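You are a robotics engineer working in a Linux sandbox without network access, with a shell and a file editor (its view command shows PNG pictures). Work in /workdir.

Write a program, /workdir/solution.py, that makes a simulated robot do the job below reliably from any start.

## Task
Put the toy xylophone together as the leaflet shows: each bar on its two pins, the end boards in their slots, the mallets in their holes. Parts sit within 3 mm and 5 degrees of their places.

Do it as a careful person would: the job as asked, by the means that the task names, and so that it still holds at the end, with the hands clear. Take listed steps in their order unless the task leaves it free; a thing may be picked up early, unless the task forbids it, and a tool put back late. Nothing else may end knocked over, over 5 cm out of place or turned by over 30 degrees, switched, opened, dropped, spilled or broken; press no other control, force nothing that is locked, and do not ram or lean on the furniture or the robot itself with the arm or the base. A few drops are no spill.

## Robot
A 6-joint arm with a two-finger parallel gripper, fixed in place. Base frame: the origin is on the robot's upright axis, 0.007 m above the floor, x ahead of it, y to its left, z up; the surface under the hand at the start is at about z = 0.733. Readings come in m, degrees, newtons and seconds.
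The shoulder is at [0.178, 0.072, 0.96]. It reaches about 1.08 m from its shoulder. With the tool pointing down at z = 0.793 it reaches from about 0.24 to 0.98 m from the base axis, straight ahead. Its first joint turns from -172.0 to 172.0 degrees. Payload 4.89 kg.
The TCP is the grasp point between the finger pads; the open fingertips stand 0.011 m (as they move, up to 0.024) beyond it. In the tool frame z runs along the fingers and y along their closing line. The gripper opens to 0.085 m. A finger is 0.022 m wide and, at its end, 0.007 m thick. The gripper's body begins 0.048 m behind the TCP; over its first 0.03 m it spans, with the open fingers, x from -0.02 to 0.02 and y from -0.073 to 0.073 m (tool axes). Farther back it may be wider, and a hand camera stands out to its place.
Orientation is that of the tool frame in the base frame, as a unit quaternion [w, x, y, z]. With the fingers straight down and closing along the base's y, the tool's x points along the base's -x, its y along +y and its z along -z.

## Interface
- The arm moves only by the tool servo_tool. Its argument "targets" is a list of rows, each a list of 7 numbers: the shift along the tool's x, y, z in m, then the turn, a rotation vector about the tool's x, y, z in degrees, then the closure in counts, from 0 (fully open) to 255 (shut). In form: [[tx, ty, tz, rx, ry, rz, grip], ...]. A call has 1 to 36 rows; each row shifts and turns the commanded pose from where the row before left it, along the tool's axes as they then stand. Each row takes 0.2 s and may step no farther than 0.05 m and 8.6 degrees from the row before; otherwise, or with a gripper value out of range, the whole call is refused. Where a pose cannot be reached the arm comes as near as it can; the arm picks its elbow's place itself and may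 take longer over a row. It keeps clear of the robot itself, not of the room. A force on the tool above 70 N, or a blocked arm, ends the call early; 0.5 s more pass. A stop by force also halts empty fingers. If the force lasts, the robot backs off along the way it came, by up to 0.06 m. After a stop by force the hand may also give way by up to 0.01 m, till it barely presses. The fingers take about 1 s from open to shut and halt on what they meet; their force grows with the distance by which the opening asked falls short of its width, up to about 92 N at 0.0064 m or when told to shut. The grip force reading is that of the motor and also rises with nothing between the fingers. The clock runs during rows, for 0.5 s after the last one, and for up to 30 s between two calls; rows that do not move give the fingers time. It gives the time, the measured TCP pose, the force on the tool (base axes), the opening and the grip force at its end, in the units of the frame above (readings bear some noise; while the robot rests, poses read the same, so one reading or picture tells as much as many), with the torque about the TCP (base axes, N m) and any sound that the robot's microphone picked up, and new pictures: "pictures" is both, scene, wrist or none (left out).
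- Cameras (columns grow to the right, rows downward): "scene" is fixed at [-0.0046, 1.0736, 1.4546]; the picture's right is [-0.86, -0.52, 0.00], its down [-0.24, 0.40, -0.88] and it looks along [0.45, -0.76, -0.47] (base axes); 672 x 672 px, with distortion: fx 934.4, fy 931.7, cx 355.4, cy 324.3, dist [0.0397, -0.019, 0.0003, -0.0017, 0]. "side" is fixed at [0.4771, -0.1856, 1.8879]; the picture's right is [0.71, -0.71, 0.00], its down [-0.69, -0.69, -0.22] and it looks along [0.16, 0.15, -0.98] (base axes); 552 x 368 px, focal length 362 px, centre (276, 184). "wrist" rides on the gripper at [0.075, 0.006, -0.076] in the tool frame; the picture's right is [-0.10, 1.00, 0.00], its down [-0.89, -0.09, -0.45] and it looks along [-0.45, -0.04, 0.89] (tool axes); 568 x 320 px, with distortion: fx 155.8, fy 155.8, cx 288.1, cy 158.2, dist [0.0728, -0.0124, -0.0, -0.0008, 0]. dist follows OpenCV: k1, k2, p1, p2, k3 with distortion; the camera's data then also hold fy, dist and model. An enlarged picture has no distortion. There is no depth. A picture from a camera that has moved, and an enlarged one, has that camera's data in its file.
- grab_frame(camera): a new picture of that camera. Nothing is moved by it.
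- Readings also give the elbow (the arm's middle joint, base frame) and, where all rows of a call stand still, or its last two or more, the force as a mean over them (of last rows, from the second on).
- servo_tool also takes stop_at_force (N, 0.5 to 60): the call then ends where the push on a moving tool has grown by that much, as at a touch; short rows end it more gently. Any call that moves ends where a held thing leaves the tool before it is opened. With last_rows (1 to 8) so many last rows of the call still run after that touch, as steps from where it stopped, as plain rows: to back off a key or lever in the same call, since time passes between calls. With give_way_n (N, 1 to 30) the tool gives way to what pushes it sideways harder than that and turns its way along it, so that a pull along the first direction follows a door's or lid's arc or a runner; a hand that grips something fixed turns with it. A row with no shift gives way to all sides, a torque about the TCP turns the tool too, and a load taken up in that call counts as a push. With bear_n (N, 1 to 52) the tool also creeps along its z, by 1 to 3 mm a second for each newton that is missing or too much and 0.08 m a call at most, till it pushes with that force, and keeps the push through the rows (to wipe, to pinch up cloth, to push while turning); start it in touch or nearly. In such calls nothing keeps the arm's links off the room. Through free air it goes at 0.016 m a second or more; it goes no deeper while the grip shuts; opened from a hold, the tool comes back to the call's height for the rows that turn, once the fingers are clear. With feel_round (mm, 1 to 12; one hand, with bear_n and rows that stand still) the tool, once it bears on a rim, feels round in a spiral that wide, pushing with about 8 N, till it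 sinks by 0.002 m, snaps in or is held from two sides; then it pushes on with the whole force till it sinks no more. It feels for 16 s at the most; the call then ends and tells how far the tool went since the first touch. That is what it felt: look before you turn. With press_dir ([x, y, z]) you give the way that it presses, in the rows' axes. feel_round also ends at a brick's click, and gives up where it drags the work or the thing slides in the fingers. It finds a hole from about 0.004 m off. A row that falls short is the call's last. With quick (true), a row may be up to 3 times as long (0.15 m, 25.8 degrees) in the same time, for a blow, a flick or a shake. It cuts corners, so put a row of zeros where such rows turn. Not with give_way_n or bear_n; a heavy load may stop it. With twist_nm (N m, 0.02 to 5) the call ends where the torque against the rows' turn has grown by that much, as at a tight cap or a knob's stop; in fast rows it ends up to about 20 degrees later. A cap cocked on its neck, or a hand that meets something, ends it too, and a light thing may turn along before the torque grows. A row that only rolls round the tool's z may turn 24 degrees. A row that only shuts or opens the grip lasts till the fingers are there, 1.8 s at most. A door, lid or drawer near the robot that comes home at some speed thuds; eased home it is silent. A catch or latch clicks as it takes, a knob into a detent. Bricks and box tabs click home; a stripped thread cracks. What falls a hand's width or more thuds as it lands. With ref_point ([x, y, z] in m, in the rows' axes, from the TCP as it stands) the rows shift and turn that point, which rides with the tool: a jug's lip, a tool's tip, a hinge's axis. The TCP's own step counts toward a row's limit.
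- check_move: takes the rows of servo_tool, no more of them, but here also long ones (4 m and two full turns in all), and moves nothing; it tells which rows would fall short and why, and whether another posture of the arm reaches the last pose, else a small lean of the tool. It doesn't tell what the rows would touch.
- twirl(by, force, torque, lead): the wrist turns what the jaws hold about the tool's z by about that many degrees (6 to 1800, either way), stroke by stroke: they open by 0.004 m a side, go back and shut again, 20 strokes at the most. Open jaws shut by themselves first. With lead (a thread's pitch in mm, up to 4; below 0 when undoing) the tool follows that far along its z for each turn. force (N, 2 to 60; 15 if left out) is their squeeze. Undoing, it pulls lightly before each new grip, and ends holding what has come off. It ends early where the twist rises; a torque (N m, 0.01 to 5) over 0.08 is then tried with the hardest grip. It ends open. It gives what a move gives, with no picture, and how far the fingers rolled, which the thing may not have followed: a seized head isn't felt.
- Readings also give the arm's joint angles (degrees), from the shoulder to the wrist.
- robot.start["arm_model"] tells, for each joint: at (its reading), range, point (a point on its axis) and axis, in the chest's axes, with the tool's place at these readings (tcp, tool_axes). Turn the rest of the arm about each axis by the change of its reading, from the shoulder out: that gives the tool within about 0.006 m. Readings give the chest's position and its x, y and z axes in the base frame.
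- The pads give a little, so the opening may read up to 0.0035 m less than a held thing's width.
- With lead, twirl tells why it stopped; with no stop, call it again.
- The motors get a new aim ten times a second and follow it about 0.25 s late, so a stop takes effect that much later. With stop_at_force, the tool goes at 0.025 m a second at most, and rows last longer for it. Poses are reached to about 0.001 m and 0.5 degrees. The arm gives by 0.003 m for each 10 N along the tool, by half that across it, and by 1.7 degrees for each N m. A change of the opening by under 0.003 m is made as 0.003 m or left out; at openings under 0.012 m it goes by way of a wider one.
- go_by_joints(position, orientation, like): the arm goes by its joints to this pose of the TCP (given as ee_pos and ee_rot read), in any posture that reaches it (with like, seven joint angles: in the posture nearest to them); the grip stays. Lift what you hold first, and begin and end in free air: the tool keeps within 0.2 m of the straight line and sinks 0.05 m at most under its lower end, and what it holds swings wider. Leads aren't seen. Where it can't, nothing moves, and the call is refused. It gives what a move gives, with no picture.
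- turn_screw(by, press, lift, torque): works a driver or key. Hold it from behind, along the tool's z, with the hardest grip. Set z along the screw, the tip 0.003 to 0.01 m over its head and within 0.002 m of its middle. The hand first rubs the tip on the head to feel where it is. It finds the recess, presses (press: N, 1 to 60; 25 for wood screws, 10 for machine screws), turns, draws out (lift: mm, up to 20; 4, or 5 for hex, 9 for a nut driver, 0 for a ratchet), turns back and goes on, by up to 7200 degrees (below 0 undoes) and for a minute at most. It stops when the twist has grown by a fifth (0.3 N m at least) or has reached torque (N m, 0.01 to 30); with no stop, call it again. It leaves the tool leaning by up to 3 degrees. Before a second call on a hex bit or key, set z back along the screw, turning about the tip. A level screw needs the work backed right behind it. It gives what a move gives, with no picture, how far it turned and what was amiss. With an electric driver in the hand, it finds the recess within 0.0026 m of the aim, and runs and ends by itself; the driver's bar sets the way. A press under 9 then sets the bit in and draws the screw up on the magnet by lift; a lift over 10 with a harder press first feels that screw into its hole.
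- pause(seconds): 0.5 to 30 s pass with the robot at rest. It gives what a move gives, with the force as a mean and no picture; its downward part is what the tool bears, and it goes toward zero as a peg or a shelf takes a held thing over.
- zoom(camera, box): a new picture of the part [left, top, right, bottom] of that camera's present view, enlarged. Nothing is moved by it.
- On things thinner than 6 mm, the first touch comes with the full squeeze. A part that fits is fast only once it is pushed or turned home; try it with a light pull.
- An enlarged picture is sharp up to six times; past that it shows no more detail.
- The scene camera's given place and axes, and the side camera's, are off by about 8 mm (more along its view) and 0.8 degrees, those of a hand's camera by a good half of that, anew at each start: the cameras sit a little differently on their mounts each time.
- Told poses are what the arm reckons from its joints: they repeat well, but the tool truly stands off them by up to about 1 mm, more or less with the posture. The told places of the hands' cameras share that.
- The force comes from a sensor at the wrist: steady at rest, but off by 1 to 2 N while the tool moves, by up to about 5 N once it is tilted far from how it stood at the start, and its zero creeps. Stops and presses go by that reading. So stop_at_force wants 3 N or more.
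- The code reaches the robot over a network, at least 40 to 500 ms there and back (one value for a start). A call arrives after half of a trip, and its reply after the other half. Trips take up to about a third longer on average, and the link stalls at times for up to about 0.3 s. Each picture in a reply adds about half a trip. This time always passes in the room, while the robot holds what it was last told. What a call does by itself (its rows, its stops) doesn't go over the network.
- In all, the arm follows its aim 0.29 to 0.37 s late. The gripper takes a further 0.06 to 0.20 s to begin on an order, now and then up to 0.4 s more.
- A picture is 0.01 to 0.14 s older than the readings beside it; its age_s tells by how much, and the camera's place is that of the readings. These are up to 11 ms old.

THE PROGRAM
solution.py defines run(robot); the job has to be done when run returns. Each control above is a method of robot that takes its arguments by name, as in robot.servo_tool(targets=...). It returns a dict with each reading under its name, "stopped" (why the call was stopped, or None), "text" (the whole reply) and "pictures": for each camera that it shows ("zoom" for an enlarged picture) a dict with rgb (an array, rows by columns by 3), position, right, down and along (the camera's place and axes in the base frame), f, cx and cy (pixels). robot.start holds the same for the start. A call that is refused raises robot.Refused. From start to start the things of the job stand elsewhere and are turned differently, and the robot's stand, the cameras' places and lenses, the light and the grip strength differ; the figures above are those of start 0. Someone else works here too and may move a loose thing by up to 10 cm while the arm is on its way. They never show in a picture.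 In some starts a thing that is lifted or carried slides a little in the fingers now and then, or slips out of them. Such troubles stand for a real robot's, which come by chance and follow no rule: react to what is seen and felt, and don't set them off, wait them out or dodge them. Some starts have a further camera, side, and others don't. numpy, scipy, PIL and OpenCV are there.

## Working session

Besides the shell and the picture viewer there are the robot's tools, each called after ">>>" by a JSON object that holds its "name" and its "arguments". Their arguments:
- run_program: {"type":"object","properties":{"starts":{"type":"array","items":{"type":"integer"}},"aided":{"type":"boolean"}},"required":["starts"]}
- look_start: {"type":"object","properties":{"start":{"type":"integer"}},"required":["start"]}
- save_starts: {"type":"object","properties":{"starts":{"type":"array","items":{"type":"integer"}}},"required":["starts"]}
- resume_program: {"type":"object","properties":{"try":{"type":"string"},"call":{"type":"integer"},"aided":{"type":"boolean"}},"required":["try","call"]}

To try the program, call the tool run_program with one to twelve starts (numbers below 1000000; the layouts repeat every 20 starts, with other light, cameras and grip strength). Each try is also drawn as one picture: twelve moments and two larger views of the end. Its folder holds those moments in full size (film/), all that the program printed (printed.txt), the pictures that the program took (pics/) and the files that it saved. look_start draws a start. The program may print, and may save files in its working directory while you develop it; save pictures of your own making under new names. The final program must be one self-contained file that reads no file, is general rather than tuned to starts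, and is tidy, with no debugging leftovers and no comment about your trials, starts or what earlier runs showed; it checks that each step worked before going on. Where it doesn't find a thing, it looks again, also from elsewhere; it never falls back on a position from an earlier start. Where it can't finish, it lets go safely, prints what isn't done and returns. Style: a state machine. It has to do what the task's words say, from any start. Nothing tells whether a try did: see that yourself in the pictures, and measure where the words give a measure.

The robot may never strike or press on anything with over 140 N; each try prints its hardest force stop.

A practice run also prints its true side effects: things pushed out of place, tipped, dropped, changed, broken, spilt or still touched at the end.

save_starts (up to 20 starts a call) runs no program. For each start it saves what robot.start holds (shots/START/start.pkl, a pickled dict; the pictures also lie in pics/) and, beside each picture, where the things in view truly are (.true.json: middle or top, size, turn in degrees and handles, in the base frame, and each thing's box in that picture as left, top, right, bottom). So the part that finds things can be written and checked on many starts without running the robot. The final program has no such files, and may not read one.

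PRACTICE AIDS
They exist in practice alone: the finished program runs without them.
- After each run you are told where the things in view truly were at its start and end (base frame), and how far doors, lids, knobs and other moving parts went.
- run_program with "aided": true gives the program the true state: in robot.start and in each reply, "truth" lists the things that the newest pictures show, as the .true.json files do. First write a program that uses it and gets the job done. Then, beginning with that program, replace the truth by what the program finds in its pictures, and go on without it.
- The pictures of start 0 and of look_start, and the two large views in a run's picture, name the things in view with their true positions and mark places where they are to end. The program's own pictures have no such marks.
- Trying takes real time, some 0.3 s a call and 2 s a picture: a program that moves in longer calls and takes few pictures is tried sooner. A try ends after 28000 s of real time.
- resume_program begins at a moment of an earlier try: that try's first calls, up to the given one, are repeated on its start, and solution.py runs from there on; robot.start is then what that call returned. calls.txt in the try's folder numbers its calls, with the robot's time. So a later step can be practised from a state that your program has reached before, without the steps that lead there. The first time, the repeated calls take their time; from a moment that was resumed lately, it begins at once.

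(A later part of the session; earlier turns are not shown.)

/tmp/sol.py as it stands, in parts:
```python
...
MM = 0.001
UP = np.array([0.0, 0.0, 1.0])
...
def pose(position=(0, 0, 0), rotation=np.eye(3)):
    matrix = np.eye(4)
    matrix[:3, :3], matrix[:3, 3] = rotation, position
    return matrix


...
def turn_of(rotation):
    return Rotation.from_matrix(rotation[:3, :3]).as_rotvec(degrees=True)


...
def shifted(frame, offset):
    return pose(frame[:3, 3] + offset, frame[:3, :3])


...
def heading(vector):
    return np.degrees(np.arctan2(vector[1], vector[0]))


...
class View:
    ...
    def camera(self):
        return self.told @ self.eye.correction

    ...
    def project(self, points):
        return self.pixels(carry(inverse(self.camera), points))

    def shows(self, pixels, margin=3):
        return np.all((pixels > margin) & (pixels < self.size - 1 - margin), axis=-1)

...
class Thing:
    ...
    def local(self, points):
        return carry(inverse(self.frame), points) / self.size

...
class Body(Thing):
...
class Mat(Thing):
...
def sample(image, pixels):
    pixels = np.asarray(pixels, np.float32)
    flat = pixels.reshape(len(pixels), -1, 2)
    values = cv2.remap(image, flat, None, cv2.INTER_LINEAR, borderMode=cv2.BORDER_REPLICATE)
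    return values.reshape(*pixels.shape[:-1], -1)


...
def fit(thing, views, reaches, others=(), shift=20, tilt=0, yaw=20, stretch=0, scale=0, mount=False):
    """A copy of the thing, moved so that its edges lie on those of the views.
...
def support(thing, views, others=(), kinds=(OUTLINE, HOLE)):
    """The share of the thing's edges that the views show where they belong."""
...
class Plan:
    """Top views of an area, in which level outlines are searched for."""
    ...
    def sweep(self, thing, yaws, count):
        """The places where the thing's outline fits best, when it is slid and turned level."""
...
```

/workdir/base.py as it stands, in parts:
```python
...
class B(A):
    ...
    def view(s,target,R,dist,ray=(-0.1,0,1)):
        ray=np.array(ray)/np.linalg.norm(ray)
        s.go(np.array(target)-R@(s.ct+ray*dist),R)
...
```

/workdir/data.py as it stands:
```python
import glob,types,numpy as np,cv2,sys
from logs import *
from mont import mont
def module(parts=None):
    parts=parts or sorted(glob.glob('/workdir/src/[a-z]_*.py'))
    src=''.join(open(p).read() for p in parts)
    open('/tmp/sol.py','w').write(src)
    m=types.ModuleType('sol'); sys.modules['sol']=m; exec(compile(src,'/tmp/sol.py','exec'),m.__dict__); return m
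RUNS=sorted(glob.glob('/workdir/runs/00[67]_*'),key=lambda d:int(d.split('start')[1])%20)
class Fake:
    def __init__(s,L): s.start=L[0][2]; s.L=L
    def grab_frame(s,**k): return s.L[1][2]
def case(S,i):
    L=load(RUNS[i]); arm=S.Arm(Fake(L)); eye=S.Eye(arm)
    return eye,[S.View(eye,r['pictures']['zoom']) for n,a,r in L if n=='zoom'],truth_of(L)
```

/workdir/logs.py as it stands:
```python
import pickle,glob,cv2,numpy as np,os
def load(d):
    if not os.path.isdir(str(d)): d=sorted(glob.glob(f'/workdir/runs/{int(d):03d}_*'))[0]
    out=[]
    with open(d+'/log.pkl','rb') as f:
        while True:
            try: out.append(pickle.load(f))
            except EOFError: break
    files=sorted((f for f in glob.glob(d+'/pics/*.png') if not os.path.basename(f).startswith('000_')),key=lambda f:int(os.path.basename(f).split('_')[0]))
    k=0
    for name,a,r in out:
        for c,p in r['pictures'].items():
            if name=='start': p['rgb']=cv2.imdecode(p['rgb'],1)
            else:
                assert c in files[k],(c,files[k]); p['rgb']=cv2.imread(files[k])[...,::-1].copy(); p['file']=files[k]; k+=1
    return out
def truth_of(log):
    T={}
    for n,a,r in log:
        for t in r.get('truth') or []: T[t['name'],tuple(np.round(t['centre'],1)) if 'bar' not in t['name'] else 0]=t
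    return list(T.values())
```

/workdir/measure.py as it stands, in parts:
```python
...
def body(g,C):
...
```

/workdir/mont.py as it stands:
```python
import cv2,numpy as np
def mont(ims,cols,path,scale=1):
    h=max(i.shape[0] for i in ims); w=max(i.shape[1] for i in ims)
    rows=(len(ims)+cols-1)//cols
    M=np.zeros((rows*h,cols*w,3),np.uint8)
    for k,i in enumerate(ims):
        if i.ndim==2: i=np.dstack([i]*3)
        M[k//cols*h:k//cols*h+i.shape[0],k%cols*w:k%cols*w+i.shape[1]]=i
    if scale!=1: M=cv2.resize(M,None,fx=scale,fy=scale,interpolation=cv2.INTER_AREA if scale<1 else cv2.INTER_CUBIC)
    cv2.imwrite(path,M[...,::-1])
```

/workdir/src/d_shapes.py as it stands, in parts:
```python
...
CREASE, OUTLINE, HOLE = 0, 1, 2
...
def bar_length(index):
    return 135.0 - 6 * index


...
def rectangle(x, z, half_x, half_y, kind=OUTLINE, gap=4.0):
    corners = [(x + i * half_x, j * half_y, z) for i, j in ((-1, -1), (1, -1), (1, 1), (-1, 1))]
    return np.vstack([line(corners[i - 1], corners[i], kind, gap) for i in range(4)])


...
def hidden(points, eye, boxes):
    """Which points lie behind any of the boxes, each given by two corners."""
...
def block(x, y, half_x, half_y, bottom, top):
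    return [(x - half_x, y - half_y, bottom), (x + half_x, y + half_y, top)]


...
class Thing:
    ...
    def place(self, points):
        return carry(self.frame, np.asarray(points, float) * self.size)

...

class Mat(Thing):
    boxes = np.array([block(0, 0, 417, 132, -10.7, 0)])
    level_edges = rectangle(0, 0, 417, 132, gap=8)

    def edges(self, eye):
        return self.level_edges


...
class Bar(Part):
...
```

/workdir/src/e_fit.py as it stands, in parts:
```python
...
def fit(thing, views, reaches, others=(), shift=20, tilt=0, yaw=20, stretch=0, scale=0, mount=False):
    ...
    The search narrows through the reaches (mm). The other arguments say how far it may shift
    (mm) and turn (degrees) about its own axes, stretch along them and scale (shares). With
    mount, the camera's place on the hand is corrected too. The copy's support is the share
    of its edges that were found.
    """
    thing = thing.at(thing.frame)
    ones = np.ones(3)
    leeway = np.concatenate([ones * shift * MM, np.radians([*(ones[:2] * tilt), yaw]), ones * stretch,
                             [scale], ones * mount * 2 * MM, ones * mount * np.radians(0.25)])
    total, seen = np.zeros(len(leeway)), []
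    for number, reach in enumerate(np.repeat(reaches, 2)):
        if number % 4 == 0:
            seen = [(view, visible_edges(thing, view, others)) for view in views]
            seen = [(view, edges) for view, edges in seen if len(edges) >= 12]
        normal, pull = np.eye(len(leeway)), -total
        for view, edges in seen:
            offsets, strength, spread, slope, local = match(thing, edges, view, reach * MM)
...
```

View /workdir/v/a.png

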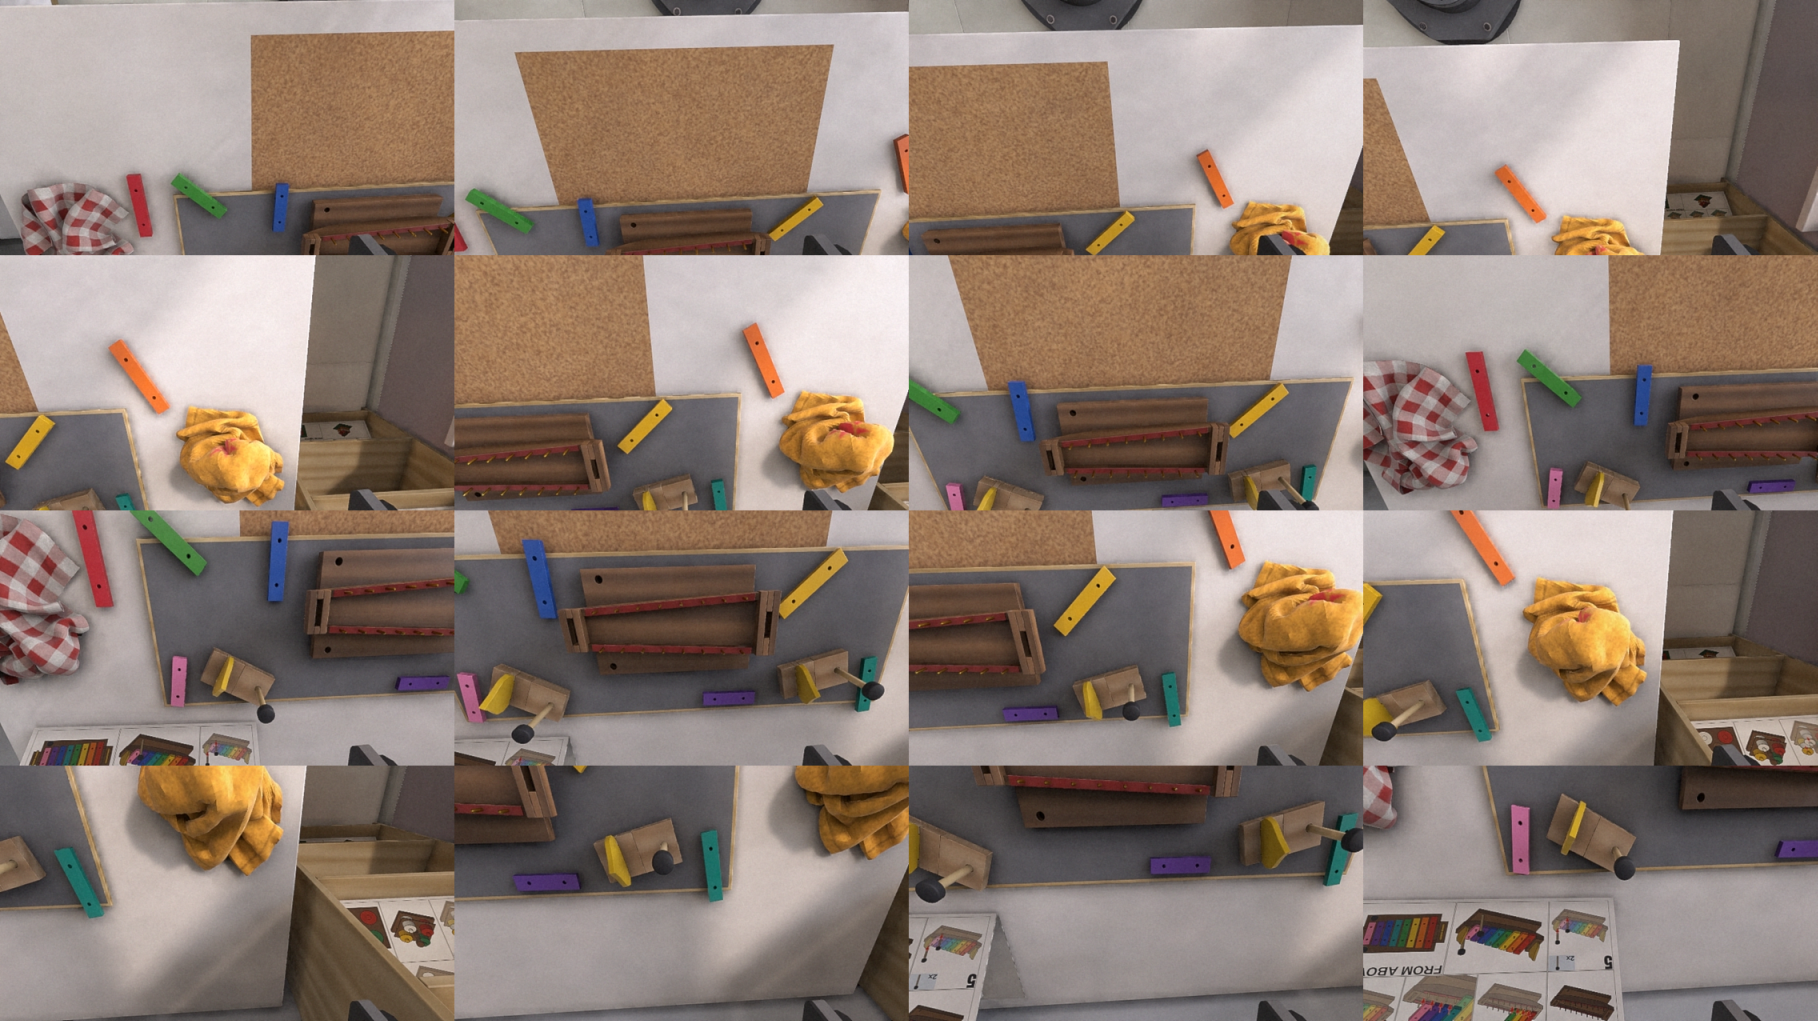

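```bash
cd /workdir && cat > t3.py <<'E'
from data import *
import time
S=module(); MM=1e-3
for i in (14,8):
    eye,V,T=case(S,i); t0=time.time()
    tb=[t for t in T if 'body' in t['name']][0]
    plan=S.Plan(V[:16],(0.3,-0.5),(1.05,0.5))
    g=[]
    for z in (0.744,0.752,0.76):
        for s in (0.94,1,1.06):
            g+=plan.sweep(S.Body(S.pose((0,0,z)),s*MM),range(0,360,3),2)
    g.sort(key=lambda t:-t.support); t1=time.time()
    def show(b): print('%.2f'%b.support,np.round((b.frame[:3,3]-[*tb['centre'][:2],tb['foot_top_z'][0]])*1e3,1),'%.1f'%(S.heading(b.frame[:3,0])-tb['yaw']),'%.4f'%(b.size[0]*316/tb['size'][0]),np.round(eye.correction[:3,3]*1e3,1),np.round(S.turn_of(eye.correction),2))
    for b in g[:4]: show(b)
    b=g[0]
    vs=[v for v in V[:16] if v.shows(v.project(b.middle))]
    b=S.fit(b,vs,(6,4,3,2,1),scale=.1,mount=True); show(b)
    for k in (21,18,16,20,17,19):
        vs.append(V[k]); b=S.fit(b,vs,(4,2,1),scale=.1,mount=True); show(b); print([round(S.support(b,[v]),2) for v in vs])
E
python3 t3.py
```

```text
0.37 [-6.5  4.   2. ] -0.0 1.0464 [0. 0. 0.] [0. 0. 0.]
0.35 [1.  6.5 2. ] -0.0 0.9836 [0. 0. 0.] [0. 0. 0.]
0.33 [-4.  9. 10.] -0.0 0.9836 [0. 0. 0.] [0. 0. 0.]
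0.32 [-1.5 -1.  10. ] -0.0 1.0464 [0. 0. 0.] [0. 0. 0.]
0.40 [1.7 2.  1.4] -0.2 1.0394 [ 0.  -0.1 -0.1] [-0.74 -0.   -0.2 ]
0.41 [1.4 5.8 1. ] -0.2 1.0395 [2.4 0.6 0.8] [-0.56  0.15 -0.2 ]
[0.53, 0.54, 0.41, 0.58, 0.4, 0.2, 0.36, 0.39]
0.39 [10.   8.   9.9] -0.2 1.0380 [ 6.7 11.7 -3. ] [-0.6   0.08 -0.2 ]
[0.53, 0.58, 0.41, 0.58, 0.39, 0.18, 0.32, 0.36, 0.32]
0.37 [14.1  7.2 11.9] -0.1 1.0385 [ 5.9 16.3 -2.8] [-0.6   0.14 -0.19]
[0.53, 0.58, 0.41, 0.57, 0.4, 0.19, 0.32, 0.37, 0.32, 0.24]
0.35 [14.9  3.1 12. ] -0.1 1.0382 [ 0.6 18.4 -2.6] [-0.51  0.29 -0.17]
[0.5, 0.56, 0.4, 0.58, 0.4, 0.23, 0.3, 0.34, 0.33, 0.25, 0.21]
0.34 [15.5  2.5 12.2] -0.0 1.0380 [-1.5 19.5 -2.6] [-0.48  0.46 -0.18]
[0.48, 0.56, 0.41, 0.56, 0.37, 0.23, 0.3, 0.35, 0.37, 0.21, 0.25, 0.24]
0.32 [14.7  3.1 12.2] 0.0 1.0380 [-1.5 19.  -3. ] [-0.44  0.52 -0.2 ]
[0.48, 0.54, 0.4, 0.58, 0.26, 0.23, 0.34, 0.35, 0.35, 0.22, 0.26, 0.18, 0.22]
0.46 [ 0.   6.5 -1. ] 1.0 1.0361 [0. 0. 0.] [0. 0. 0.]
0.43 [ 2.5 -3.5 -1. ] 1.0 0.9739 [0. 0. 0.] [0. 0. 0.]
0.42 [ 2.5 -1.  -9. ] 1.0 1.0361 [0. 0. 0.] [0. 0. 0.]
0.40 [-2.5  1.5  7. ] 1.0 0.9739 [0. 0. 0.] [0. 0. 0.]
0.60 [ 4.1  4.8 -5.3] 0.3 1.0258 [0.2 1.  3.5] [-0.13 -0.02  0.13]
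0.60 [ 3.2  2.  -5.3] 0.2 1.0217 [-2.8  1.4  3. ] [0.04 0.09 0.17]
[0.62, 0.65, 0.73, 0.61, 0.53, 0.71, 0.4]
0.93 [ 0.2 -0.6  0.6] 0.1 0.9990 [-1.7  1.2 -2.2] [ 0.15 -0.    0.14]
[0.95, 0.95, 0.89, 0.96, 0.97, 0.92, 0.91, 0.92]
0.93 [ 0.2 -0.2  0.5] 0.1 0.9981 [-1.1  1.3 -2.1] [ 0.18 -0.01  0.13]
[0.94, 0.94, 0.89, 0.95, 0.97, 0.93, 0.94, 0.92, 0.89]
0.93 [ 0.2 -0.2  0.5] 0.1 0.9981 [-1.1  1.2 -2.1] [ 0.17 -0.01  0.13]
[0.95, 0.94, 0.89, 0.95, 0.97, 0.93, 0.94, 0.92, 0.89, 0.94]
0.93 [ 0.3 -0.1  0.5] 0.1 0.9981 [-1.   1.4 -2.1] [ 0.18 -0.01  0.13]
[0.94, 0.94, 0.89, 0.95, 0.97, 0.93, 0.94, 0.92, 0.9, 0.94, 0.95]
0.93 [ 0.3 -0.1  0.5] 0.1 0.9979 [-1.   1.4 -2.1] [ 0.18 -0.01  0.13]
[0.94, 0.94, 0.89, 0.95, 0.97, 0.93, 0.95, 0.92, 0.89, 0.94, 0.96, 0.94]
```

```bash
cd /workdir && python3 - <<'E'
import re
p='src/d_shapes.py'; s=open(p).read()
s=s.replace("block(0, 0, 417, 132, -10.7, 0)","block(0, 0, 400, 134, -10.8, 0)").replace("rectangle(0, 0, 417, 132, gap=8)","rectangle(0, 0, 400, 134, gap=8)")
open(p,'w').write(s)
E
cat > t4.py <<'E'
from data import *
import time,pickle
S=module(); MM=1e-3
out={}
for i in range(int(sys.argv[1]),20,2):
    eye,V,T=case(S,i); t0=time.time()
    tb=[t for t in T if 'body' in t['name']][0]; tm=[t for t in T if 'felt' in t['name']][0]
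    plan=S.Plan(V[:16],(0.3,-0.5),(1.05,0.5))
    g=[]
    for s in (0.94,1,1.06):
        g+=plan.sweep(S.Body(S.pose((0,0,0.752)),s*MM),range(0,360,4),1)
    b=max(g,key=lambda t:t.support)
    vs=[v for v in V[:16] if v.shows(v.project(b.middle))]
    t1=time.time()
    g=[S.fit(S.Body(b.frame,s*MM),vs,(8,5,3,2),scale=.03) for s in (0.91,0.94,.97,1,1.03,1.06,1.09)]
    b=max(g,key=lambda t:t.support); sc=[round(float(x.support),2) for x in g]
    b=S.fit(b,vs,(2,1),scale=.1,mount=True); s1=b.support; t2=time.time()
    for k in (21,18,16,20,17,19):
        vs.append(V[k]); b=S.fit(b,vs,(4,2,1),scale=.1,mount=True)
    b=S.fit(b,vs,(1,0.6,0.6),scale=.1,mount=True)
    print(i,sc,len(vs),'%.2f %.2f'%(s1,b.support),np.round((b.frame[:3,3]-[*tb['centre'][:2],tb['foot_top_z'][0]])*1e3,1),'%.1f'%(S.heading(b.frame[:3,0])-tb['yaw']),'%.4f'%(b.size[0]*316/tb['size'][0]),'t %.1f %.1f %.1f'%(t1-t0,t2-t1,time.time()-t2),'%.3f'%(tm['size'][0]/tm['size'][1]))
    pickle.dump((b.frame,b.size,eye.correction),open(f'/tmp/cal{i}.pkl','wb'))
E
export OMP_NUM_THREADS=1 OPENBLAS_NUM_THREADS=1; python3 t4.py 0 > /tmp/o0 & python3 t4.py 1 > /tmp/o1; wait; sort -n /tmp/o0 /tmp/o1; mkdir -p cal; cp /tmp/cal*.pkl cal/
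```

```text
0 [0.35, 0.27, 0.89, 0.89, 0.89, 0.89, 0.89] 14 0.96 0.95 [ 0.5  0.  -0.6] 0.1 0.9998 t 3.2 1.1 1.2 3.115
1 [0.33, 0.36, 0.81, 0.82, 0.82, 0.81, 0.53] 13 0.89 0.91 [ 0.5 -0.8  0. ] -0.3 0.9994 t 3.2 0.9 1.1 3.159
2 [0.26, 0.33, 0.66, 0.65, 0.65, 0.65, 0.52] 13 0.93 0.92 [-1.1 -0.6 -1.3] 0.1 0.9999 t 3.2 1.0 1.2 3.085
3 [0.8, 0.86, 0.85, 0.73, 0.55, 0.3, 0.25] 13 0.92 0.93 [ 1.  -0.9 -1. ] -0.1 1.0000 t 3.1 1.0 1.1 2.850
4 [0.28, 0.34, 0.27, 0.75, 0.74, 0.73, 0.73] 13 0.90 0.91 [ 0.5  0.5 -0.2] 0.3 1.0007 t 3.3 0.9 1.1 3.156
5 [0.76, 0.76, 0.77, 0.76, 0.27, 0.26, 0.24] 12 0.92 0.91 [ 0.3 -0.1 -0.8] -0.4 0.9985 t 3.2 0.9 1.1 2.936
6 [0.25, 0.28, 0.26, 0.35, 0.49, 0.49, 0.49] 14 0.75 0.94 [-0.2 -0.1 -0.4] 0.1 0.9991 t 3.1 1.0 1.1 3.030
7 [0.64, 0.71, 0.71, 0.71, 0.71, 0.39, 0.29] 11 0.91 0.93 [-0.6  1.5 -0.1] 0.6 0.9990 t 3.1 0.8 1.0 3.122
8 [0.49, 0.92, 0.92, 0.56, 0.39, 0.4, 0.28] 12 0.94 0.93 [ 0.3 -0.1  0.5] 0.1 0.9979 t 3.0 0.9 1.2 2.951
9 [0.21, 0.24, 0.24, 0.29, 0.45, 0.86, 0.86] 11 0.97 0.97 [ 0.   0.8 -0.4] -0.5 0.9987 t 3.2 0.8 1.0 2.927
10 [0.29, 0.32, 0.37, 0.79, 0.79, 0.79, 0.76] 12 0.94 0.93 [-1.  -0.7 -0.3] -0.2 1.0007 t 3.1 0.9 1.0 3.007
11 [0.27, 0.87, 0.87, 0.87, 0.87, 0.77, 0.25] 10 0.89 0.90 [ 0.5 -0.2 -0.6] -0.1 1.0006 t 3.2 0.7 1.0 2.831
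12 [0.91, 0.91, 0.91, 0.66, 0.3, 0.31, 0.26] 12 0.95 0.94 [-0.4  0.5 -0.2] 0.0 1.0007 t 3.2 0.9 1.1 2.810
13 [0.3, 0.31, 0.41, 0.67, 0.67, 0.67, 0.67] 13 0.93 0.93 [ 0.   0.4 -0.7] 0.0 1.0004 t 3.1 1.0 1.1 3.026
14 [0.37, 0.4, 0.39, 0.3, 0.33, 0.24, 0.27] 13 0.43 0.91 [ 0.1  0.1 -0.6] -0.3 0.9997 t 3.1 0.9 1.1 2.973
15 [0.82, 0.82, 0.82, 0.57, 0.3, 0.26, 0.24] 11 0.90 0.91 [-0.7  0.   0.5] -0.1 0.9977 t 3.1 0.8 1.0 3.112
16 [0.77, 0.77, 0.77, 0.77, 0.77, 0.41, 0.26] 14 0.90 0.92 [-0.   0.1 -0.1] 0.0 0.9997 t 3.2 1.0 1.2 3.114
17 [0.57, 0.58, 0.57, 0.56, 0.42, 0.23, 0.22] 12 0.95 0.96 [-0.1 -0.1 -0.3] -0.3 1.0003 t 3.1 1.0 1.2 3.115
18 [0.34, 0.35, 0.41, 0.88, 0.88, 0.89, 0.89] 12 0.95 0.95 [ 0.7  0.4 -1. ] 0.5 0.9973 t 3.1 0.8 1.0 2.948
19 [0.25, 0.24, 0.24, 0.34, 0.51, 0.55, 0.56] 11 0.90 0.91 [-0.1  0.  -0.8] 0.1 0.9971 t 3.1 0.8 1.0 2.973
```

```bash
cd /workdir && sed -i 's/ones \* mount \* 2 \* MM, ones \* mount \* np.radians(0.25)/ones * mount * 2 * MM, ones * mount * np.radians(0.4)/' src/e_fit.py && python3 - <<'E'
s=open('t4.py').read()
s=s.replace("""    g=[S.fit(S.Body(b.frame,s*MM),vs,(8,5,3,2),scale=.03) for s in (0.91,0.94,.97,1,1.03,1.06,1.09)]
    b=max(g,key=lambda t:t.support); sc=[round(float(x.support),2) for x in g]
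""","""    g=[]
    for s in (0.91,0.94,.97,1,1.03,1.06,1.09):
        eye.correction=np.eye(4)
        x=S.fit(S.Body(b.frame,s*MM),vs,(8,5),scale=.0)
        g.append((S.fit(x,vs,(5,3,3,2,2,1),scale=.03,mount=True),eye.correction))
    b,eye.correction=max(g,key=lambda t:t[0].support); sc=[round(float(x[0].support),2) for x in g]
""").replace("'%.3f'%(tm['size'][0]/tm['size'][1])","np.round(eye.correction[:3,3]*1e3,1),np.round(S.turn_of(eye.correction),2)")
open('t4.py','w').write(s)
E
export OMP_NUM_THREADS=1 OPENBLAS_NUM_THREADS=1; python3 t4.py 0 > /tmp/o0 & python3 t4.py 1 > /tmp/o1; wait; sort -n /tmp/o0 /tmp/o1; mkdir -p cal; cp /tmp/cal*.pkl cal/
```

```text
0 [0.41, 0.38, 0.71, 0.96, 0.96, 0.96, 0.63] 14 0.96 0.95 [ 0.5  0.  -0.6] 0.1 0.9998 t 3.2 1.8 1.1 [-1.  -2.4  5.1] [ 0.04  0.06 -0.19]
1 [0.36, 0.42, 0.89, 0.89, 0.89, 0.89, 0.61] 13 0.89 0.91 [ 0.5 -0.8  0. ] -0.3 0.9994 t 3.2 1.6 1.1 [ 0.3  1.7 -1.3] [0.01 0.08 0.26]
2 [0.29, 0.39, 0.93, 0.93, 0.93, 0.93, 0.52] 13 0.93 0.92 [-1.1 -0.6 -1.3] 0.1 0.9999 t 3.1 1.8 1.1 [-3.2 -3.4  4.1] [ 0.05  0.14 -0.36]
3 [0.46, 0.92, 0.92, 0.92, 0.92, 0.4, 0.32] 13 0.92 0.93 [ 1.  -0.9 -1. ] -0.1 1.0000 t 3.1 1.8 1.1 [ 3.2  1.8 -5.6] [ 0.14  0.37 -0.04]
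4 [0.33, 0.39, 0.34, 0.89, 0.89, 0.89, 0.9] 13 0.89 0.91 [ 0.5  0.5 -0.2] 0.3 1.0007 t 3.1 1.6 1.1 [-0.1  1.4 -2.9] [ 0.21 -0.1  -0.36]
5 [0.92, 0.92, 0.92, 0.63, 0.27, 0.33, 0.3] 12 0.92 0.91 [ 0.3 -0.1 -0.8] -0.4 0.9985 t 3.1 1.6 1.1 [-2.  -4.8 -3.5] [-0.01 -0.3  -0.39]
6 [0.26, 0.29, 0.3, 0.61, 0.93, 0.93, 0.93] 14 0.93 0.94 [-0.2 -0.1 -0.4] 0.1 0.9991 t 3.2 1.8 1.1 [ 2.1 -1.1 -6.2] [ 0.26 -0.45  0.87]
7 [0.57, 0.91, 0.91, 0.91, 0.73, 0.34, 0.35] 11 0.91 0.93 [-0.6  1.5 -0.1] 0.6 0.9990 t 3.2 1.4 1.0 [ 1.   3.6 -0.4] [ 0.09 -0.42  0.26]
8 [0.38, 0.94, 0.94, 0.6, 0.4, 0.42, 0.29] 12 0.94 0.93 [ 0.3 -0.1  0.5] 0.1 0.9979 t 3.1 1.6 1.1 [-1.   1.4 -2.1] [ 0.18 -0.01  0.13]
9 [0.22, 0.24, 0.23, 0.34, 0.72, 0.97, 0.97] 11 0.97 0.97 [ 0.   0.8 -0.4] -0.5 0.9987 t 3.1 1.5 1.0 [-1.8 -4.2  7.3] [-0.15 -0.02 -0.25]
10 [0.29, 0.33, 0.46, 0.94, 0.94, 0.71, 0.94] 12 0.93 0.93 [-1.  -0.7 -0.3] -0.2 1.0007 t 3.1 1.5 1.0 [-1.  -6.8  2.9] [-0.06 -0.59 -0.3 ]
11 [0.44, 0.89, 0.89, 0.89, 0.89, 0.43, 0.32] 10 0.89 0.90 [ 0.5 -0.2 -0.6] -0.1 1.0006 t 3.1 1.2 0.9 [1.8 2.9 2.5] [ 0.29  0.04 -0.19]
12 [0.95, 0.95, 0.95, 0.77, 0.47, 0.34, 0.3] 12 0.95 0.94 [-0.4  0.5 -0.2] 0.0 1.0007 t 3.1 1.6 1.2 [-3.2 -3.3 -1.5] [ 0.11  0.15 -0.16]
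13 [0.34, 0.38, 0.37, 0.55, 0.93, 0.93, 0.93] 13 0.93 0.93 [ 0.   0.4 -0.7] 0.0 1.0004 t 3.1 1.7 1.1 [ 1.4 -0.2 -4.9] [ 0.21  0.16 -0.35]
14 [0.46, 0.46, 0.46, 0.5, 0.42, 0.33, 0.29] 13 0.52 0.91 [ 0.1  0.1 -0.6] -0.3 0.9997 t 3.2 1.8 1.2 [ -1.3   0.5 -12.8] [-0.05 -0.01 -0.12]
15 [0.9, 0.9, 0.9, 0.65, 0.37, 0.3, 0.25] 11 0.90 0.91 [-0.7  0.   0.5] -0.1 0.9977 t 3.3 1.6 1.1 [0.5 5.4 0.1] [-0.11 -0.23  0.17]
16 [0.9, 0.9, 0.9, 0.9, 0.8, 0.34, 0.33] 14 0.91 0.92 [-0.   0.1 -0.1] 0.0 0.9997 t 3.1 1.9 1.2 [ 1.3 -1.9 -4.9] [ 0.04 -0.32  0.18]
17 [0.95, 0.95, 0.95, 0.95, 0.61, 0.21, 0.22] 12 0.95 0.96 [-0.1 -0.1 -0.3] -0.3 1.0003 t 3.2 1.7 1.2 [-4.9  2.5  2.6] [ 0.03 -0.18 -0.49]
18 [0.28, 0.4, 0.45, 0.67, 0.95, 0.95, 0.95] 12 0.95 0.95 [ 0.7  0.4 -1. ] 0.5 0.9973 t 3.3 1.6 1.1 [-0.8  4.2 -1.1] [-0.4   0.01  0.19]
19 [0.29, 0.32, 0.36, 0.49, 0.9, 0.9, 0.9] 11 0.90 0.91 [-0.1  0.  -0.8] 0.1 0.9971 t 3.3 1.5 1.1 [ 1.3 -2.3 10.1] [ 0.17 -0.24  0.51]
```

```bash
cd /workdir && cat > src/f_find.py <<'E'


# ------------------------------------------------------------------ finding things in views

AREA = (0.28, -0.75), (1.12, 0.7)


def showing(views, thing):
    return [view for view in views if view.shows(view.project(thing.middle))]


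def strongest(things):
    return sorted(things, key=lambda thing: -thing.support)


def plan_around(views, thing, radius):
    return Plan(showing(views, thing), thing.middle - radius, thing.middle + radius)


def find_body(views):
    """Sweeps for the body, then tries heights and scales; corrects the camera's mount with it."""
    plan, eye = Plan(views, *AREA), views[0].eye
    rough = strongest(guess for size in (0.94, 1.0, 1.06) for height in (0.74, 0.76)
                      for guess in plan.sweep(Body(pose(height * UP), size * MM), range(0, 360, 4), 1))[0]
    plan, trials = plan_around(views, rough, 0.22), []
    for size, rise in itertools.product((0.93, 0.98, 1.03, 1.08), (-0.024, -0.012, 0, 0.012, 0.024)):
        for guess in plan.sweep(Body(shifted(rough.frame, rise * UP), size * MM), (-2, 0, 2, 180), 1):
            eye.correction = np.eye(4)
            trials.append((fit(guess, plan.views, (6, 4, 3, 2, 1), scale=0.03, mount=True), eye.correction))
    body, eye.correction = max(trials, key=lambda trial: trial[0].support)
    return body


def find_mat(views, body):
    plan, guesses = Plan(views, *AREA), []
    for length, width in itertools.product(np.arange(0.92, 1.09, 0.015), (0.92, 0.96, 1.0, 1.04, 1.08)):
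        guesses += plan.sweep(Mat(body.frame, np.array([length, width, 1]) * MM), (-1, 0, 1), 1)
    return strongest(fit(guess, views, (6, 4, 2, 1), [body], shift=(20, 20, 0), stretch=(0.05, 0.05, 0))
                     for guess in strongest(guesses)[:4])[0]
E
cat > t5.py <<'E'
from data import *
import time,pickle
S=module(); MM=1e-3
for i in range(int(sys.argv[1]),20,2):
    eye,V,T=case(S,i); t0=time.time()
    tb=[t for t in T if 'body' in t['name']][0]; tm=[t for t in T if 'felt' in t['name']][0]
    b=S.find_body(V[:16]); s1=b.support; t1=time.time()
    f,sz,eye.correction=pickle.load(open(f'cal/cal{i}.pkl','rb')); b=S.Body(f,sz)
    m=S.find_mat(V[:16],b)
    print(i,'%.2f'%s1,'%.2f'%m.support,np.round((m.frame[:2,3]-tm['centre'][:2])*1e3,1),np.round(m.size[:2]*[800e3,268e3]-np.array(tm['size'][:2])*1e3,1),tm['yaw']-tb['yaw'],np.round(b.local(tm['centre'])*b.size*1e3),tm['size'],'t %.1f %.1f'%(t1-t0,time.time()-t1))
E
cat > par.sh <<'E'
export OMP_NUM_THREADS=1 OPENBLAS_NUM_THREADS=1; python3 $1 0 > /tmp/o0 & python3 $1 1 > /tmp/o1; wait; sort -s -n -k1,1 /tmp/o0 /tmp/o1
E
sed -i "s#open('/tmp/sol.py','w').write(src)#open('/tmp/sol.py','w').write(src); cv2.setNumThreads(1)#" data.py; bash par.sh t5.py
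```

```text
0 0.96 0.23 [15.7 -2.2] [  5.9 -17.5] -7.0 [-6. 25. -5.] [0.81, 0.26, 0.011] t 16.0 3.7
1 0.89 0.73 [ 5.7 -0.3] [-12.1   0.3] 1.0 [-10.  40.  -5.] [0.834, 0.264, 0.011] t 15.5 3.7
2 0.93 0.54 [-0.8  2.4] [-6.6 -6. ] -2.0 [25. 46. -5.] [0.802, 0.26, 0.011] t 15.8 3.2
3 0.92 0.56 [-0.1 -1.2] [-11.   -7.3] 3.0 [-10.  41.  -5.] [0.781, 0.274, 0.01] t 15.6 3.0
4 0.89 0.85 [3.1 0.6] [-11.1  -6. ] 1.0 [-19.  28.  -5.] [0.827, 0.262, 0.01] t 14.9 3.0
5 0.92 0.27 [ 8.9 -1.8] [ -6.  -22.1] 7.0 [-24.  43.  -4.] [0.778, 0.265, 0.01] t 14.4 2.9
6 0.93 0.90 [ 0.1 -0. ] [-12.3 -11.8] 2.0 [13. 25. -5.] [0.809, 0.267, 0.01] t 14.6 2.9
7 0.91 0.86 [0.4 1.5] [-12.2 -12.2] 1.0 [10. 21. -6.] [0.821, 0.263, 0.011] t 14.2 2.9
8 0.76 0.29 [18.7  5.8] [ 6.5 -8.3] -7.0 [11. 35. -5.] [0.782, 0.265, 0.011] t 15.1 3.2
9 0.97 0.23 [-64.3 243.1] [-61.2 -30.7] -13.0 [20. 23. -5.] [0.805, 0.275, 0.01] t 14.8 3.3
10 0.93 0.50 [ 0.4 -0.9] [-13.7  -7. ] 3.0 [-13.  34.  -6.] [0.827, 0.275, 0.011] t 14.0 3.0
11 0.89 0.21 [22.4 -2.8] [  4.5 -36.7] 6.0 [-15.  21.  -5.] [0.787, 0.278, 0.011] t 13.9 3.0
12 0.95 0.23 [20.  1.] [ -1.4 -35.4] -8.0 [17. 26. -5.] [0.784, 0.279, 0.01] t 14.6 3.0
13 0.93 0.30 [20.1 -2.2] [ -5. -14.] -6.0 [ 4. 23. -5.] [0.811, 0.268, 0.011] t 15.2 3.1
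14 0.91 0.90 [ 2.5 -0.1] [-10.9  -5.8] 0.0 [ 0. 33. -4.] [0.776, 0.261, 0.011] t 14.4 3.0
15 0.90 0.20 [-280.6 -134.5] [-55.3  10.4] 16.0 [-0. 24. -5.] [0.809, 0.26, 0.011] t 13.9 2.7
16 0.90 0.22 [  -6.  -235.4] [-78.7 -16.2] 7.0 [ 1. 22. -5.] [0.819, 0.263, 0.011] t 14.4 2.8
17 0.95 0.80 [2.4 2.2] [-6.1 -6.6] 0.0 [-0. 33. -5.] [0.813, 0.261, 0.01] t 14.4 2.9
18 0.94 0.87 [3.  0.6] [-11.5  -7. ] 0.0 [ 1. 33. -4.] [0.796, 0.27, 0.01] t 14.4 2.8
19 0.93 0.89 [ 2.1 -0.6] [-11.9  -6.2] 0.0 [-0. 33. -5.] [0.776, 0.261, 0.011] t 13.2 2.7
```

```bash
cd /workdir && python3 - <<'E'
p='src/d_shapes.py'; s=open(p).read()
s=s.replace("level_edges = rectangle(0, 0, 400, 134, gap=8)","level_edges = np.vstack([rectangle(0, 0, 394, 128, HOLE, 10), rectangle(0, 0, 400, 134, CREASE, 30)])")
open(p,'w').write(s)
p='src/f_find.py'; s=open(p).read()
i=s.index("def find_mat")
s=s[:i]+'''def find_mat(views, body):
    """Sweeps for the mat under the body: first for its width and heading, then for its length."""
    plan, mat = plan_around(views, body, 0.5), Mat(body.frame, MM)
    for axis, step, yaws in ((1, 0.03, range(-30, 31)), (0, 0.01, (-0.5, 0, 0.5))):
        sizes = [np.where(np.arange(3) == axis, share * MM, mat.size) for share in np.arange(0.91, 1.1, step)]
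        mat = strongest(guess for size in sizes for guess in plan.sweep(Mat(mat.frame, size), yaws, 1))[0]
    return fit(mat, views, (5, 3, 2, 1), [body], shift=(20, 20, 0), stretch=(0.05, 0.05, 0))
'''
open(p,'w').write(s)
s=open('t5.py').read().replace("b=S.find_body(V[:16]); s1=b.support;","s1=0;"); open('t5.py','w').write(s)
E
bash par.sh t5.py
```

```text
0 0.00 0.89 [ 0.  -0.3] [0.1 0.6] -7.0 [-6. 25. -5.] [0.81, 0.26, 0.011] t 0.0 3.7
1 0.00 0.78 [-0.4  2.2] [5.8 0.1] 1.0 [-10.  40.  -5.] [0.834, 0.264, 0.011] t 0.0 3.8
2 0.00 0.60 [-3.6 -3.8] [5.9 6.1] -2.0 [25. 46. -5.] [0.802, 0.26, 0.011] t 0.0 3.6
3 0.00 0.91 [ 0.6 -1.2] [0.3 0.2] 3.0 [-10.  41.  -5.] [0.781, 0.274, 0.01] t 0.0 3.6
4 0.00 0.84 [3.1 3.3] [6.6 6.4] 1.0 [-19.  28.  -5.] [0.827, 0.262, 0.01] t 0.0 3.5
5 0.00 0.92 [-0.  -0.2] [-0.1  0.1] 7.0 [-24.  43.  -4.] [0.778, 0.265, 0.01] t 0.0 3.5
6 0.00 0.90 [0. 0.] [-0.3  0.1] 2.0 [13. 25. -5.] [0.809, 0.267, 0.01] t 0.0 3.5
7 0.00 0.79 [3.6 1.7] [0.1 6.5] 1.0 [10. 21. -6.] [0.821, 0.263, 0.011] t 0.0 3.5
8 0.00 0.87 [0.8 0.6] [0.4 0.7] -7.0 [11. 35. -5.] [0.782, 0.265, 0.011] t 0.0 3.5
9 0.00 0.83 [-0.4  0.9] [1.  0.4] -13.0 [20. 23. -5.] [0.805, 0.275, 0.01] t 0.0 3.4
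10 0.00 0.80 [-0.8 -0.7] [-0.1  0.4] 3.0 [-13.  34.  -6.] [0.827, 0.275, 0.011] t 0.0 3.5
11 0.00 0.85 [3.1 3. ] [5.4 7. ] 6.0 [-15.  21.  -5.] [0.787, 0.278, 0.011] t 0.0 3.5
12 0.00 0.93 [-0.2 -0.2] [-0.1 -0.1] -8.0 [17. 26. -5.] [0.784, 0.279, 0.01] t 0.0 3.4
13 0.00 0.82 [ 0.2 -0. ] [-0.  -0.3] -6.0 [ 4. 23. -5.] [0.811, 0.268, 0.011] t 0.0 3.4
14 0.00 0.85 [ 3.  -0.1] [0.6 7.4] 0.0 [ 0. 33. -4.] [0.776, 0.261, 0.011] t 0.0 3.6
15 0.00 0.88 [-0.4  1.8] [4.4 0.5] 16.0 [-0. 24. -5.] [0.809, 0.26, 0.011] t 0.0 3.6
16 0.00 0.85 [ 2.7 -3.1] [6.5 6.4] 7.0 [ 1. 22. -5.] [0.819, 0.263, 0.011] t 0.0 3.4
17 0.00 0.71 [ 2.5 -0.6] [0.2 6.1] 0.0 [-0. 33. -5.] [0.813, 0.261, 0.01] t 0.0 3.4
18 0.00 0.84 [0.3 0.3] [ 0.2 -0.3] 0.0 [ 1. 33. -4.] [0.796, 0.27, 0.01] t 0.0 3.5
19 0.00 0.88 [-0.6 -0.4] [-0.4  0.2] 0.0 [-0. 33. -5.] [0.776, 0.261, 0.011] t 0.0 3.5
```

```bash
cd /workdir && python3 - <<'E'
p='src/d_shapes.py'; s=open(p).read()
s=s.replace("level_edges = np.vstack([rectangle(0, 0, 394, 128, HOLE, 10), rectangle(0, 0, 400, 134, CREASE, 30)])","level_edges = rectangle(0, 0, 394, 128, HOLE, 10)")
s=s.replace("class Mat(Thing):\n",'class Mat(Thing):\n    """The felt board under the kit; its edges are those of the felt, inside a light rim."""\n\n')
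open(p,'w').write(s)
p='src/f_find.py'; s=open(p).read()
s=s.replace("    return fit(mat, views, (5, 3, 2, 1), [body], shift=(20, 20, 0), stretch=(0.05, 0.05, 0))","    within = Mat(mat.frame, mat.size * (0.99, 0.97, 1))\n    return fit(within, views, (5, 3, 2, 1), [body], shift=(20, 20, 0), stretch=(0.05, 0.05, 0))")
s+='''

def colour_of(part, views, others=()):
    """The part's mean Lab colour over the views, and how uneven it is within a view."""
    points, colours, spreads = part.place(part.paint), [], []
    for view in views:
        pixels = view.project(points)
        clear = view.shows(pixels)
        for other in others:
            clear &= ~hidden(other.local(points), other.local(view.camera[:3, 3]), other.boxes)
        if clear.mean() > 0.6:
            values = sample(view.lab, pixels[clear])
            colours.append(np.median(values, 0))
            spreads.append(np.linalg.norm(values - colours[-1], axis=1).mean())
    return (np.median(colours, 0), np.median(spreads)) if colours else (np.zeros(3), np.inf)


def apart(things, distance):
    """The strongest of the things, without those that stand in a stronger one's place."""
    kept = []
    for thing in strongest(things):
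        if all(np.linalg.norm(thing.middle - other.middle) > distance for other in kept):
            kept.append(thing)
    return kept
'''
open(p,'w').write(s)
E
bash par.sh t5.py | cut -c1-45
cat > t6.py <<'E'
from data import *
import time,pickle
S=module(); MM=1e-3
for i in range(int(sys.argv[1]),20,2):
    eye,V,T=case(S,i); t0=time.time(); V=V[:16]
    f,sz,eye.correction=pickle.load(open(f'cal/cal{i}.pkl','rb')); b=S.Body(f,sz)
    plan=S.Plan(V,*S.AREA); g=[]
    for index in (0,2,4,6,7):
        for h in (-4.8,1,6):
            g+=plan.sweep(S.Bar(S.pose(b.place((0,0,h))),sz,index),range(0,180,4),25)
    t1=time.time()
    def ok(x):
        c,sp=S.colour_of(x,V,[b]); x.colour=c; x.sp=sp
        return np.hypot(*c[1:])>12 and sp<8
    g=S.apart([x for x in g if x.support>0.25 and ok(x)],0.008); n=len(g)
    g=[S.fit(x,S.showing(V,x),(4,3,2,1,.7),[b],tilt=20,stretch=(.1,0,0)) for x in g]
    g=S.apart([x for x in g if ok(x)],0.03)
    o=[]
    for x in g[:11]:
        t=min((t for t in T if ' bar' in t['name']),key=lambda t:np.linalg.norm(x.middle-t['centre']))
        d=np.linalg.norm(x.middle-t['centre'])
        o.append('%s %.2f %.1f/%.1f'%(t['name'][:3] if d<.02 else 'XXX',x.support,d*1e3,(x.size[0]*S.bar_length(x.index)-t['size'][1])*1e3) if d<.02 else 'XXX %.2f'%x.support)
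    print(i,n,' | '.join(o),'t %.1f %.1f'%(t1-t0,time.time()-t1))
E
bash par.sh t6.py
```

```text
0 0.00 0.89 [ 0.1 -0.3] [0.3 0.7] -7.0 [-6. 2
1 0.00 0.78 [-0.2 -0.6] [0.4 0.2] 1.0 [-10.  
2 0.00 0.78 [-0.9 -0.4] [-0.2 -0.1] -2.0 [25.
3 0.00 0.91 [ 0.7 -1.2] [0.4 0.3] 3.0 [-10.  
4 0.00 0.83 [0.2 0.5] [ 1.4 -0. ] 1.0 [-19.  
5 0.00 0.91 [ 0.  -0.1] [0.1 0.1] 7.0 [-24.  
6 0.00 0.90 [0.1 0. ] [-0.2  0.1] 2.0 [13. 25
7 0.00 0.85 [0.4 1.4] [ 0.2 -0.4] 1.0 [10. 21
8 0.00 0.87 [0.9 0.5] [0.5 0.8] -7.0 [11. 35.
9 0.00 0.83 [-0.4  0.9] [1.2 0.5] -13.0 [20. 
10 0.00 0.80 [-0.7 -0.8] [0.1 0.5] 3.0 [-13. 
11 0.00 0.83 [0.1 0.3] [0.3 0.4] 6.0 [-15.  2
12 0.00 0.93 [-0.1 -0.2] [-0.  -0.1] -8.0 [17
13 0.00 0.82 [ 0.3 -0.1] [ 0.1 -0.3] -6.0 [ 4
14 0.00 0.91 [-0.3  0.1] [0.8 0.5] 0.0 [ 0. 3
15 0.00 0.89 [-0.4 -0.7] [-0.5  0.5] 16.0 [-0
16 0.00 0.88 [-0.  -0.1] [0.4 0.4] 7.0 [ 1. 2
17 0.00 0.75 [-0.6 -0.3] [ 0.4 -0.3] 0.0 [-0.
18 0.00 0.84 [0.4 0.3] [ 0.4 -0.2] 0.0 [ 1. 3
19 0.00 0.89 [-0.5 -0.5] [-0.3  0.3] 0.0 [-0.
0 46 pur 0.98 0.6/-1.3 | blu 0.96 0.6/0.1 | pin 0.96 0.7/0.2 | yel 0.96 0.7/-0.7 | ora 0.95 1.0/-0.2 | red 0.94 0.4/0.0 | gre 0.92 0.3/-1.3 | tea 0.86 0.7/0.4 | XXX 0.41 t 3.6 2.6
1 66 ora 1.00 1.2/-0.4 | blu 1.00 0.6/0.1 | gre 0.99 0.5/0.0 | tea 0.97 0.7/0.1 | red 0.96 0.9/-0.2 | yel 0.96 0.7/-0.5 | pur 0.86 1.5/-0.8 | pin 0.79 0.9/-0.7 | XXX 0.56 | XXX 0.48 | XXX 0.47 t 3.5 3.6
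2 47 blu 0.93 0.9/-0.4 | tea 0.92 1.3/0.0 | pin 0.90 1.1/0.2 | pur 0.89 1.6/-0.3 | yel 0.89 1.9/0.0 | gre 0.89 1.0/0.2 | ora 0.83 1.5/0.3 | red 0.77 2.1/0.5 | XXX 0.41 | XXX 0.37 t 3.4 2.5
3 43 red 1.00 1.1/-0.8 | tea 0.98 1.4/-0.6 | yel 0.96 1.8/-0.2 | ora 0.95 2.0/-0.5 | pin 0.94 1.2/-0.5 | gre 0.92 1.3/-0.2 | pur 0.92 0.7/-0.3 | blu 0.90 2.1/-0.2 | XXX 0.42 | XXX 0.40 t 3.2 2.4
4 53 red 1.00 1.1/0.1 | tea 1.00 1.0/-0.4 | pin 1.00 0.3/-0.6 | gre 0.98 0.6/0.3 | blu 0.95 0.5/0.5 | ora 0.92 0.4/-0.6 | pur 0.92 0.6/-0.3 | yel 0.82 0.6/-0.9 | XXX 0.41 | XXX 0.40 | XXX 0.37 t 3.2 2.5
5 51 red 1.00 0.6/-0.2 | tea 1.00 0.4/-0.6 | pur 1.00 0.2/-0.3 | pin 0.99 0.5/0.2 | yel 0.98 0.8/-0.2 | gre 0.95 0.6/-0.5 | ora 0.93 0.2/-0.9 | blu 0.88 0.2/0.2 | XXX 0.50 | XXX 0.40 | XXX 0.32 t 3.4 2.7
6 48 tea 1.00 0.4/0.2 | blu 0.98 1.1/-0.1 | pin 0.97 1.2/-0.0 | red 0.96 0.9/-0.2 | yel 0.94 0.9/-0.1 | gre 0.94 0.6/-0.4 | ora 0.92 0.7/-0.6 | pur 0.89 0.5/-0.8 | XXX 0.41 t 3.5 2.9
7 46 gre 1.00 1.7/-0.5 | red 1.00 1.5/-1.4 | pin 0.98 1.8/0.3 | pur 0.97 1.4/-0.6 | yel 0.93 1.0/-0.3 | blu 0.93 1.2/-0.1 | tea 0.93 1.5/0.2 | ora 0.80 1.9/-1.0 | XXX 0.44 | XXX 0.44 | XXX 0.40 t 3.3 2.3
8 53 gre 1.00 1.0/-0.7 | blu 1.00 0.6/0.0 | red 0.98 1.1/-0.3 | pur 0.96 1.2/0.1 | yel 0.91 1.1/-0.5 | tea 0.90 1.0/-0.2 | pin 0.89 1.1/-0.4 | ora 0.89 0.6/0.2 | XXX 0.47 | XXX 0.44 | XXX 0.31 t 3.4 2.9
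9 58 red 1.00 1.1/-0.4 | ora 1.00 1.2/-0.8 | gre 0.99 1.3/-0.2 | yel 0.96 1.3/-0.2 | pur 0.95 0.9/-0.2 | blu 0.94 0.7/-0.6 | pin 0.92 1.2/-0.8 | tea 0.90 0.6/-0.4 | XXX 0.54 | XXX 0.49 | XXX 0.41 t 3.5 2.7
10 55 gre 0.99 1.3/-0.4 | tea 0.96 0.4/-0.7 | ora 0.96 0.7/-0.3 | yel 0.95 0.7/-0.6 | blu 0.94 1.2/0.2 | pin 0.90 0.6/0.4 | red 0.60 1.0/0.3 | XXX 0.54 | pur 0.49 3.3/0.5 | XXX 0.49 | XXX 0.45 t 3.5 2.7
11 36 gre 1.00 0.4/-0.0 | red 1.00 0.9/-0.4 | tea 0.96 0.4/0.2 | pur 0.93 1.1/0.8 | blu 0.93 0.4/0.2 | yel 0.92 0.9/-0.6 | pin 0.91 0.4/0.4 | ora 0.90 1.3/-1.0 | XXX 0.56 | XXX 0.37 t 3.4 2.0
12 39 tea 0.97 0.7/0.3 | yel 0.97 1.1/-0.4 | blu 0.96 1.1/-0.2 | gre 0.96 0.8/-0.7 | ora 0.89 0.9/0.3 | pur 0.88 0.3/0.1 | red 0.84 0.9/-0.3 | pin 0.79 1.0/0.2 | XXX 0.39 | XXX 0.33 t 3.4 2.2
13 47 red 1.00 0.8/-0.6 | yel 0.98 0.2/-0.2 | pur 0.97 0.4/0.2 | gre 0.97 0.7/-1.2 | blu 0.96 0.5/-0.6 | tea 0.93 0.8/-0.3 | pin 0.91 0.3/0.1 | ora 0.86 0.2/-0.3 | XXX 0.42 | XXX 0.39 | XXX 0.38 t 3.4 2.6
14 43 blu 1.00 0.7/0.2 | gre 1.00 0.9/-0.1 | red 0.99 0.5/-0.2 | pin 0.99 1.0/-0.5 | pur 0.96 1.4/-0.4 | tea 0.92 1.2/-0.2 | yel 0.91 0.9/-0.5 | ora 0.90 1.3/-0.2 | XXX 0.52 | XXX 0.51 | XXX 0.42 t 3.4 2.5
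15 45 gre 1.00 0.4/-0.1 | yel 0.99 1.4/-0.5 | pur 0.95 1.4/-0.1 | pin 0.91 0.9/0.1 | blu 0.91 0.9/-0.6 | red 0.90 1.1/-0.5 | ora 0.88 1.1/-0.5 | tea 0.84 0.8/-0.3 | XXX 0.50 | XXX 0.47 | XXX 0.41 t 3.5 2.8
16 60 pur 1.00 0.8/-0.3 | blu 0.99 0.2/-0.5 | tea 0.94 0.4/-0.2 | red 0.94 1.1/-0.3 | yel 0.94 0.7/-0.7 | gre 0.88 0.7/-0.4 | pin 0.87 0.6/-0.5 | ora 0.81 0.5/0.3 | XXX 0.43 | XXX 0.36 t 3.5 3.6
17 40 pin 0.97 0.2/-0.3 | gre 0.96 0.8/-0.3 | blu 0.94 0.5/0.4 | red 0.92 0.7/-0.6 | pur 0.91 1.0/-0.6 | yel 0.89 0.3/0.2 | ora 0.87 0.4/-0.4 | tea 0.80 0.5/-0.1 | XXX 0.41 | XXX 0.33 t 3.4 2.7
18 42 red 0.99 0.8/-0.4 | yel 0.98 0.3/-0.2 | tea 0.97 1.4/-0.2 | gre 0.96 0.8/-0.1 | ora 0.95 0.5/-0.1 | pin 0.95 1.1/-0.4 | pur 0.95 0.5/-0.5 | blu 0.92 0.8/0.3 | XXX 0.38 | XXX 0.23 t 3.2 2.4
19 40 gre 1.00 1.2/-1.1 | tea 0.99 0.9/-0.2 | red 0.94 0.6/-1.3 | blu 0.94 0.2/0.0 | pin 0.93 0.5/0.8 | ora 0.90 0.6/-0.8 | yel 0.87 0.8/-0.3 | pur 0.86 0.7/-0.2 | XXX 0.53 | XXX 0.34 | XXX 0.25 t 3.2 2.3
```

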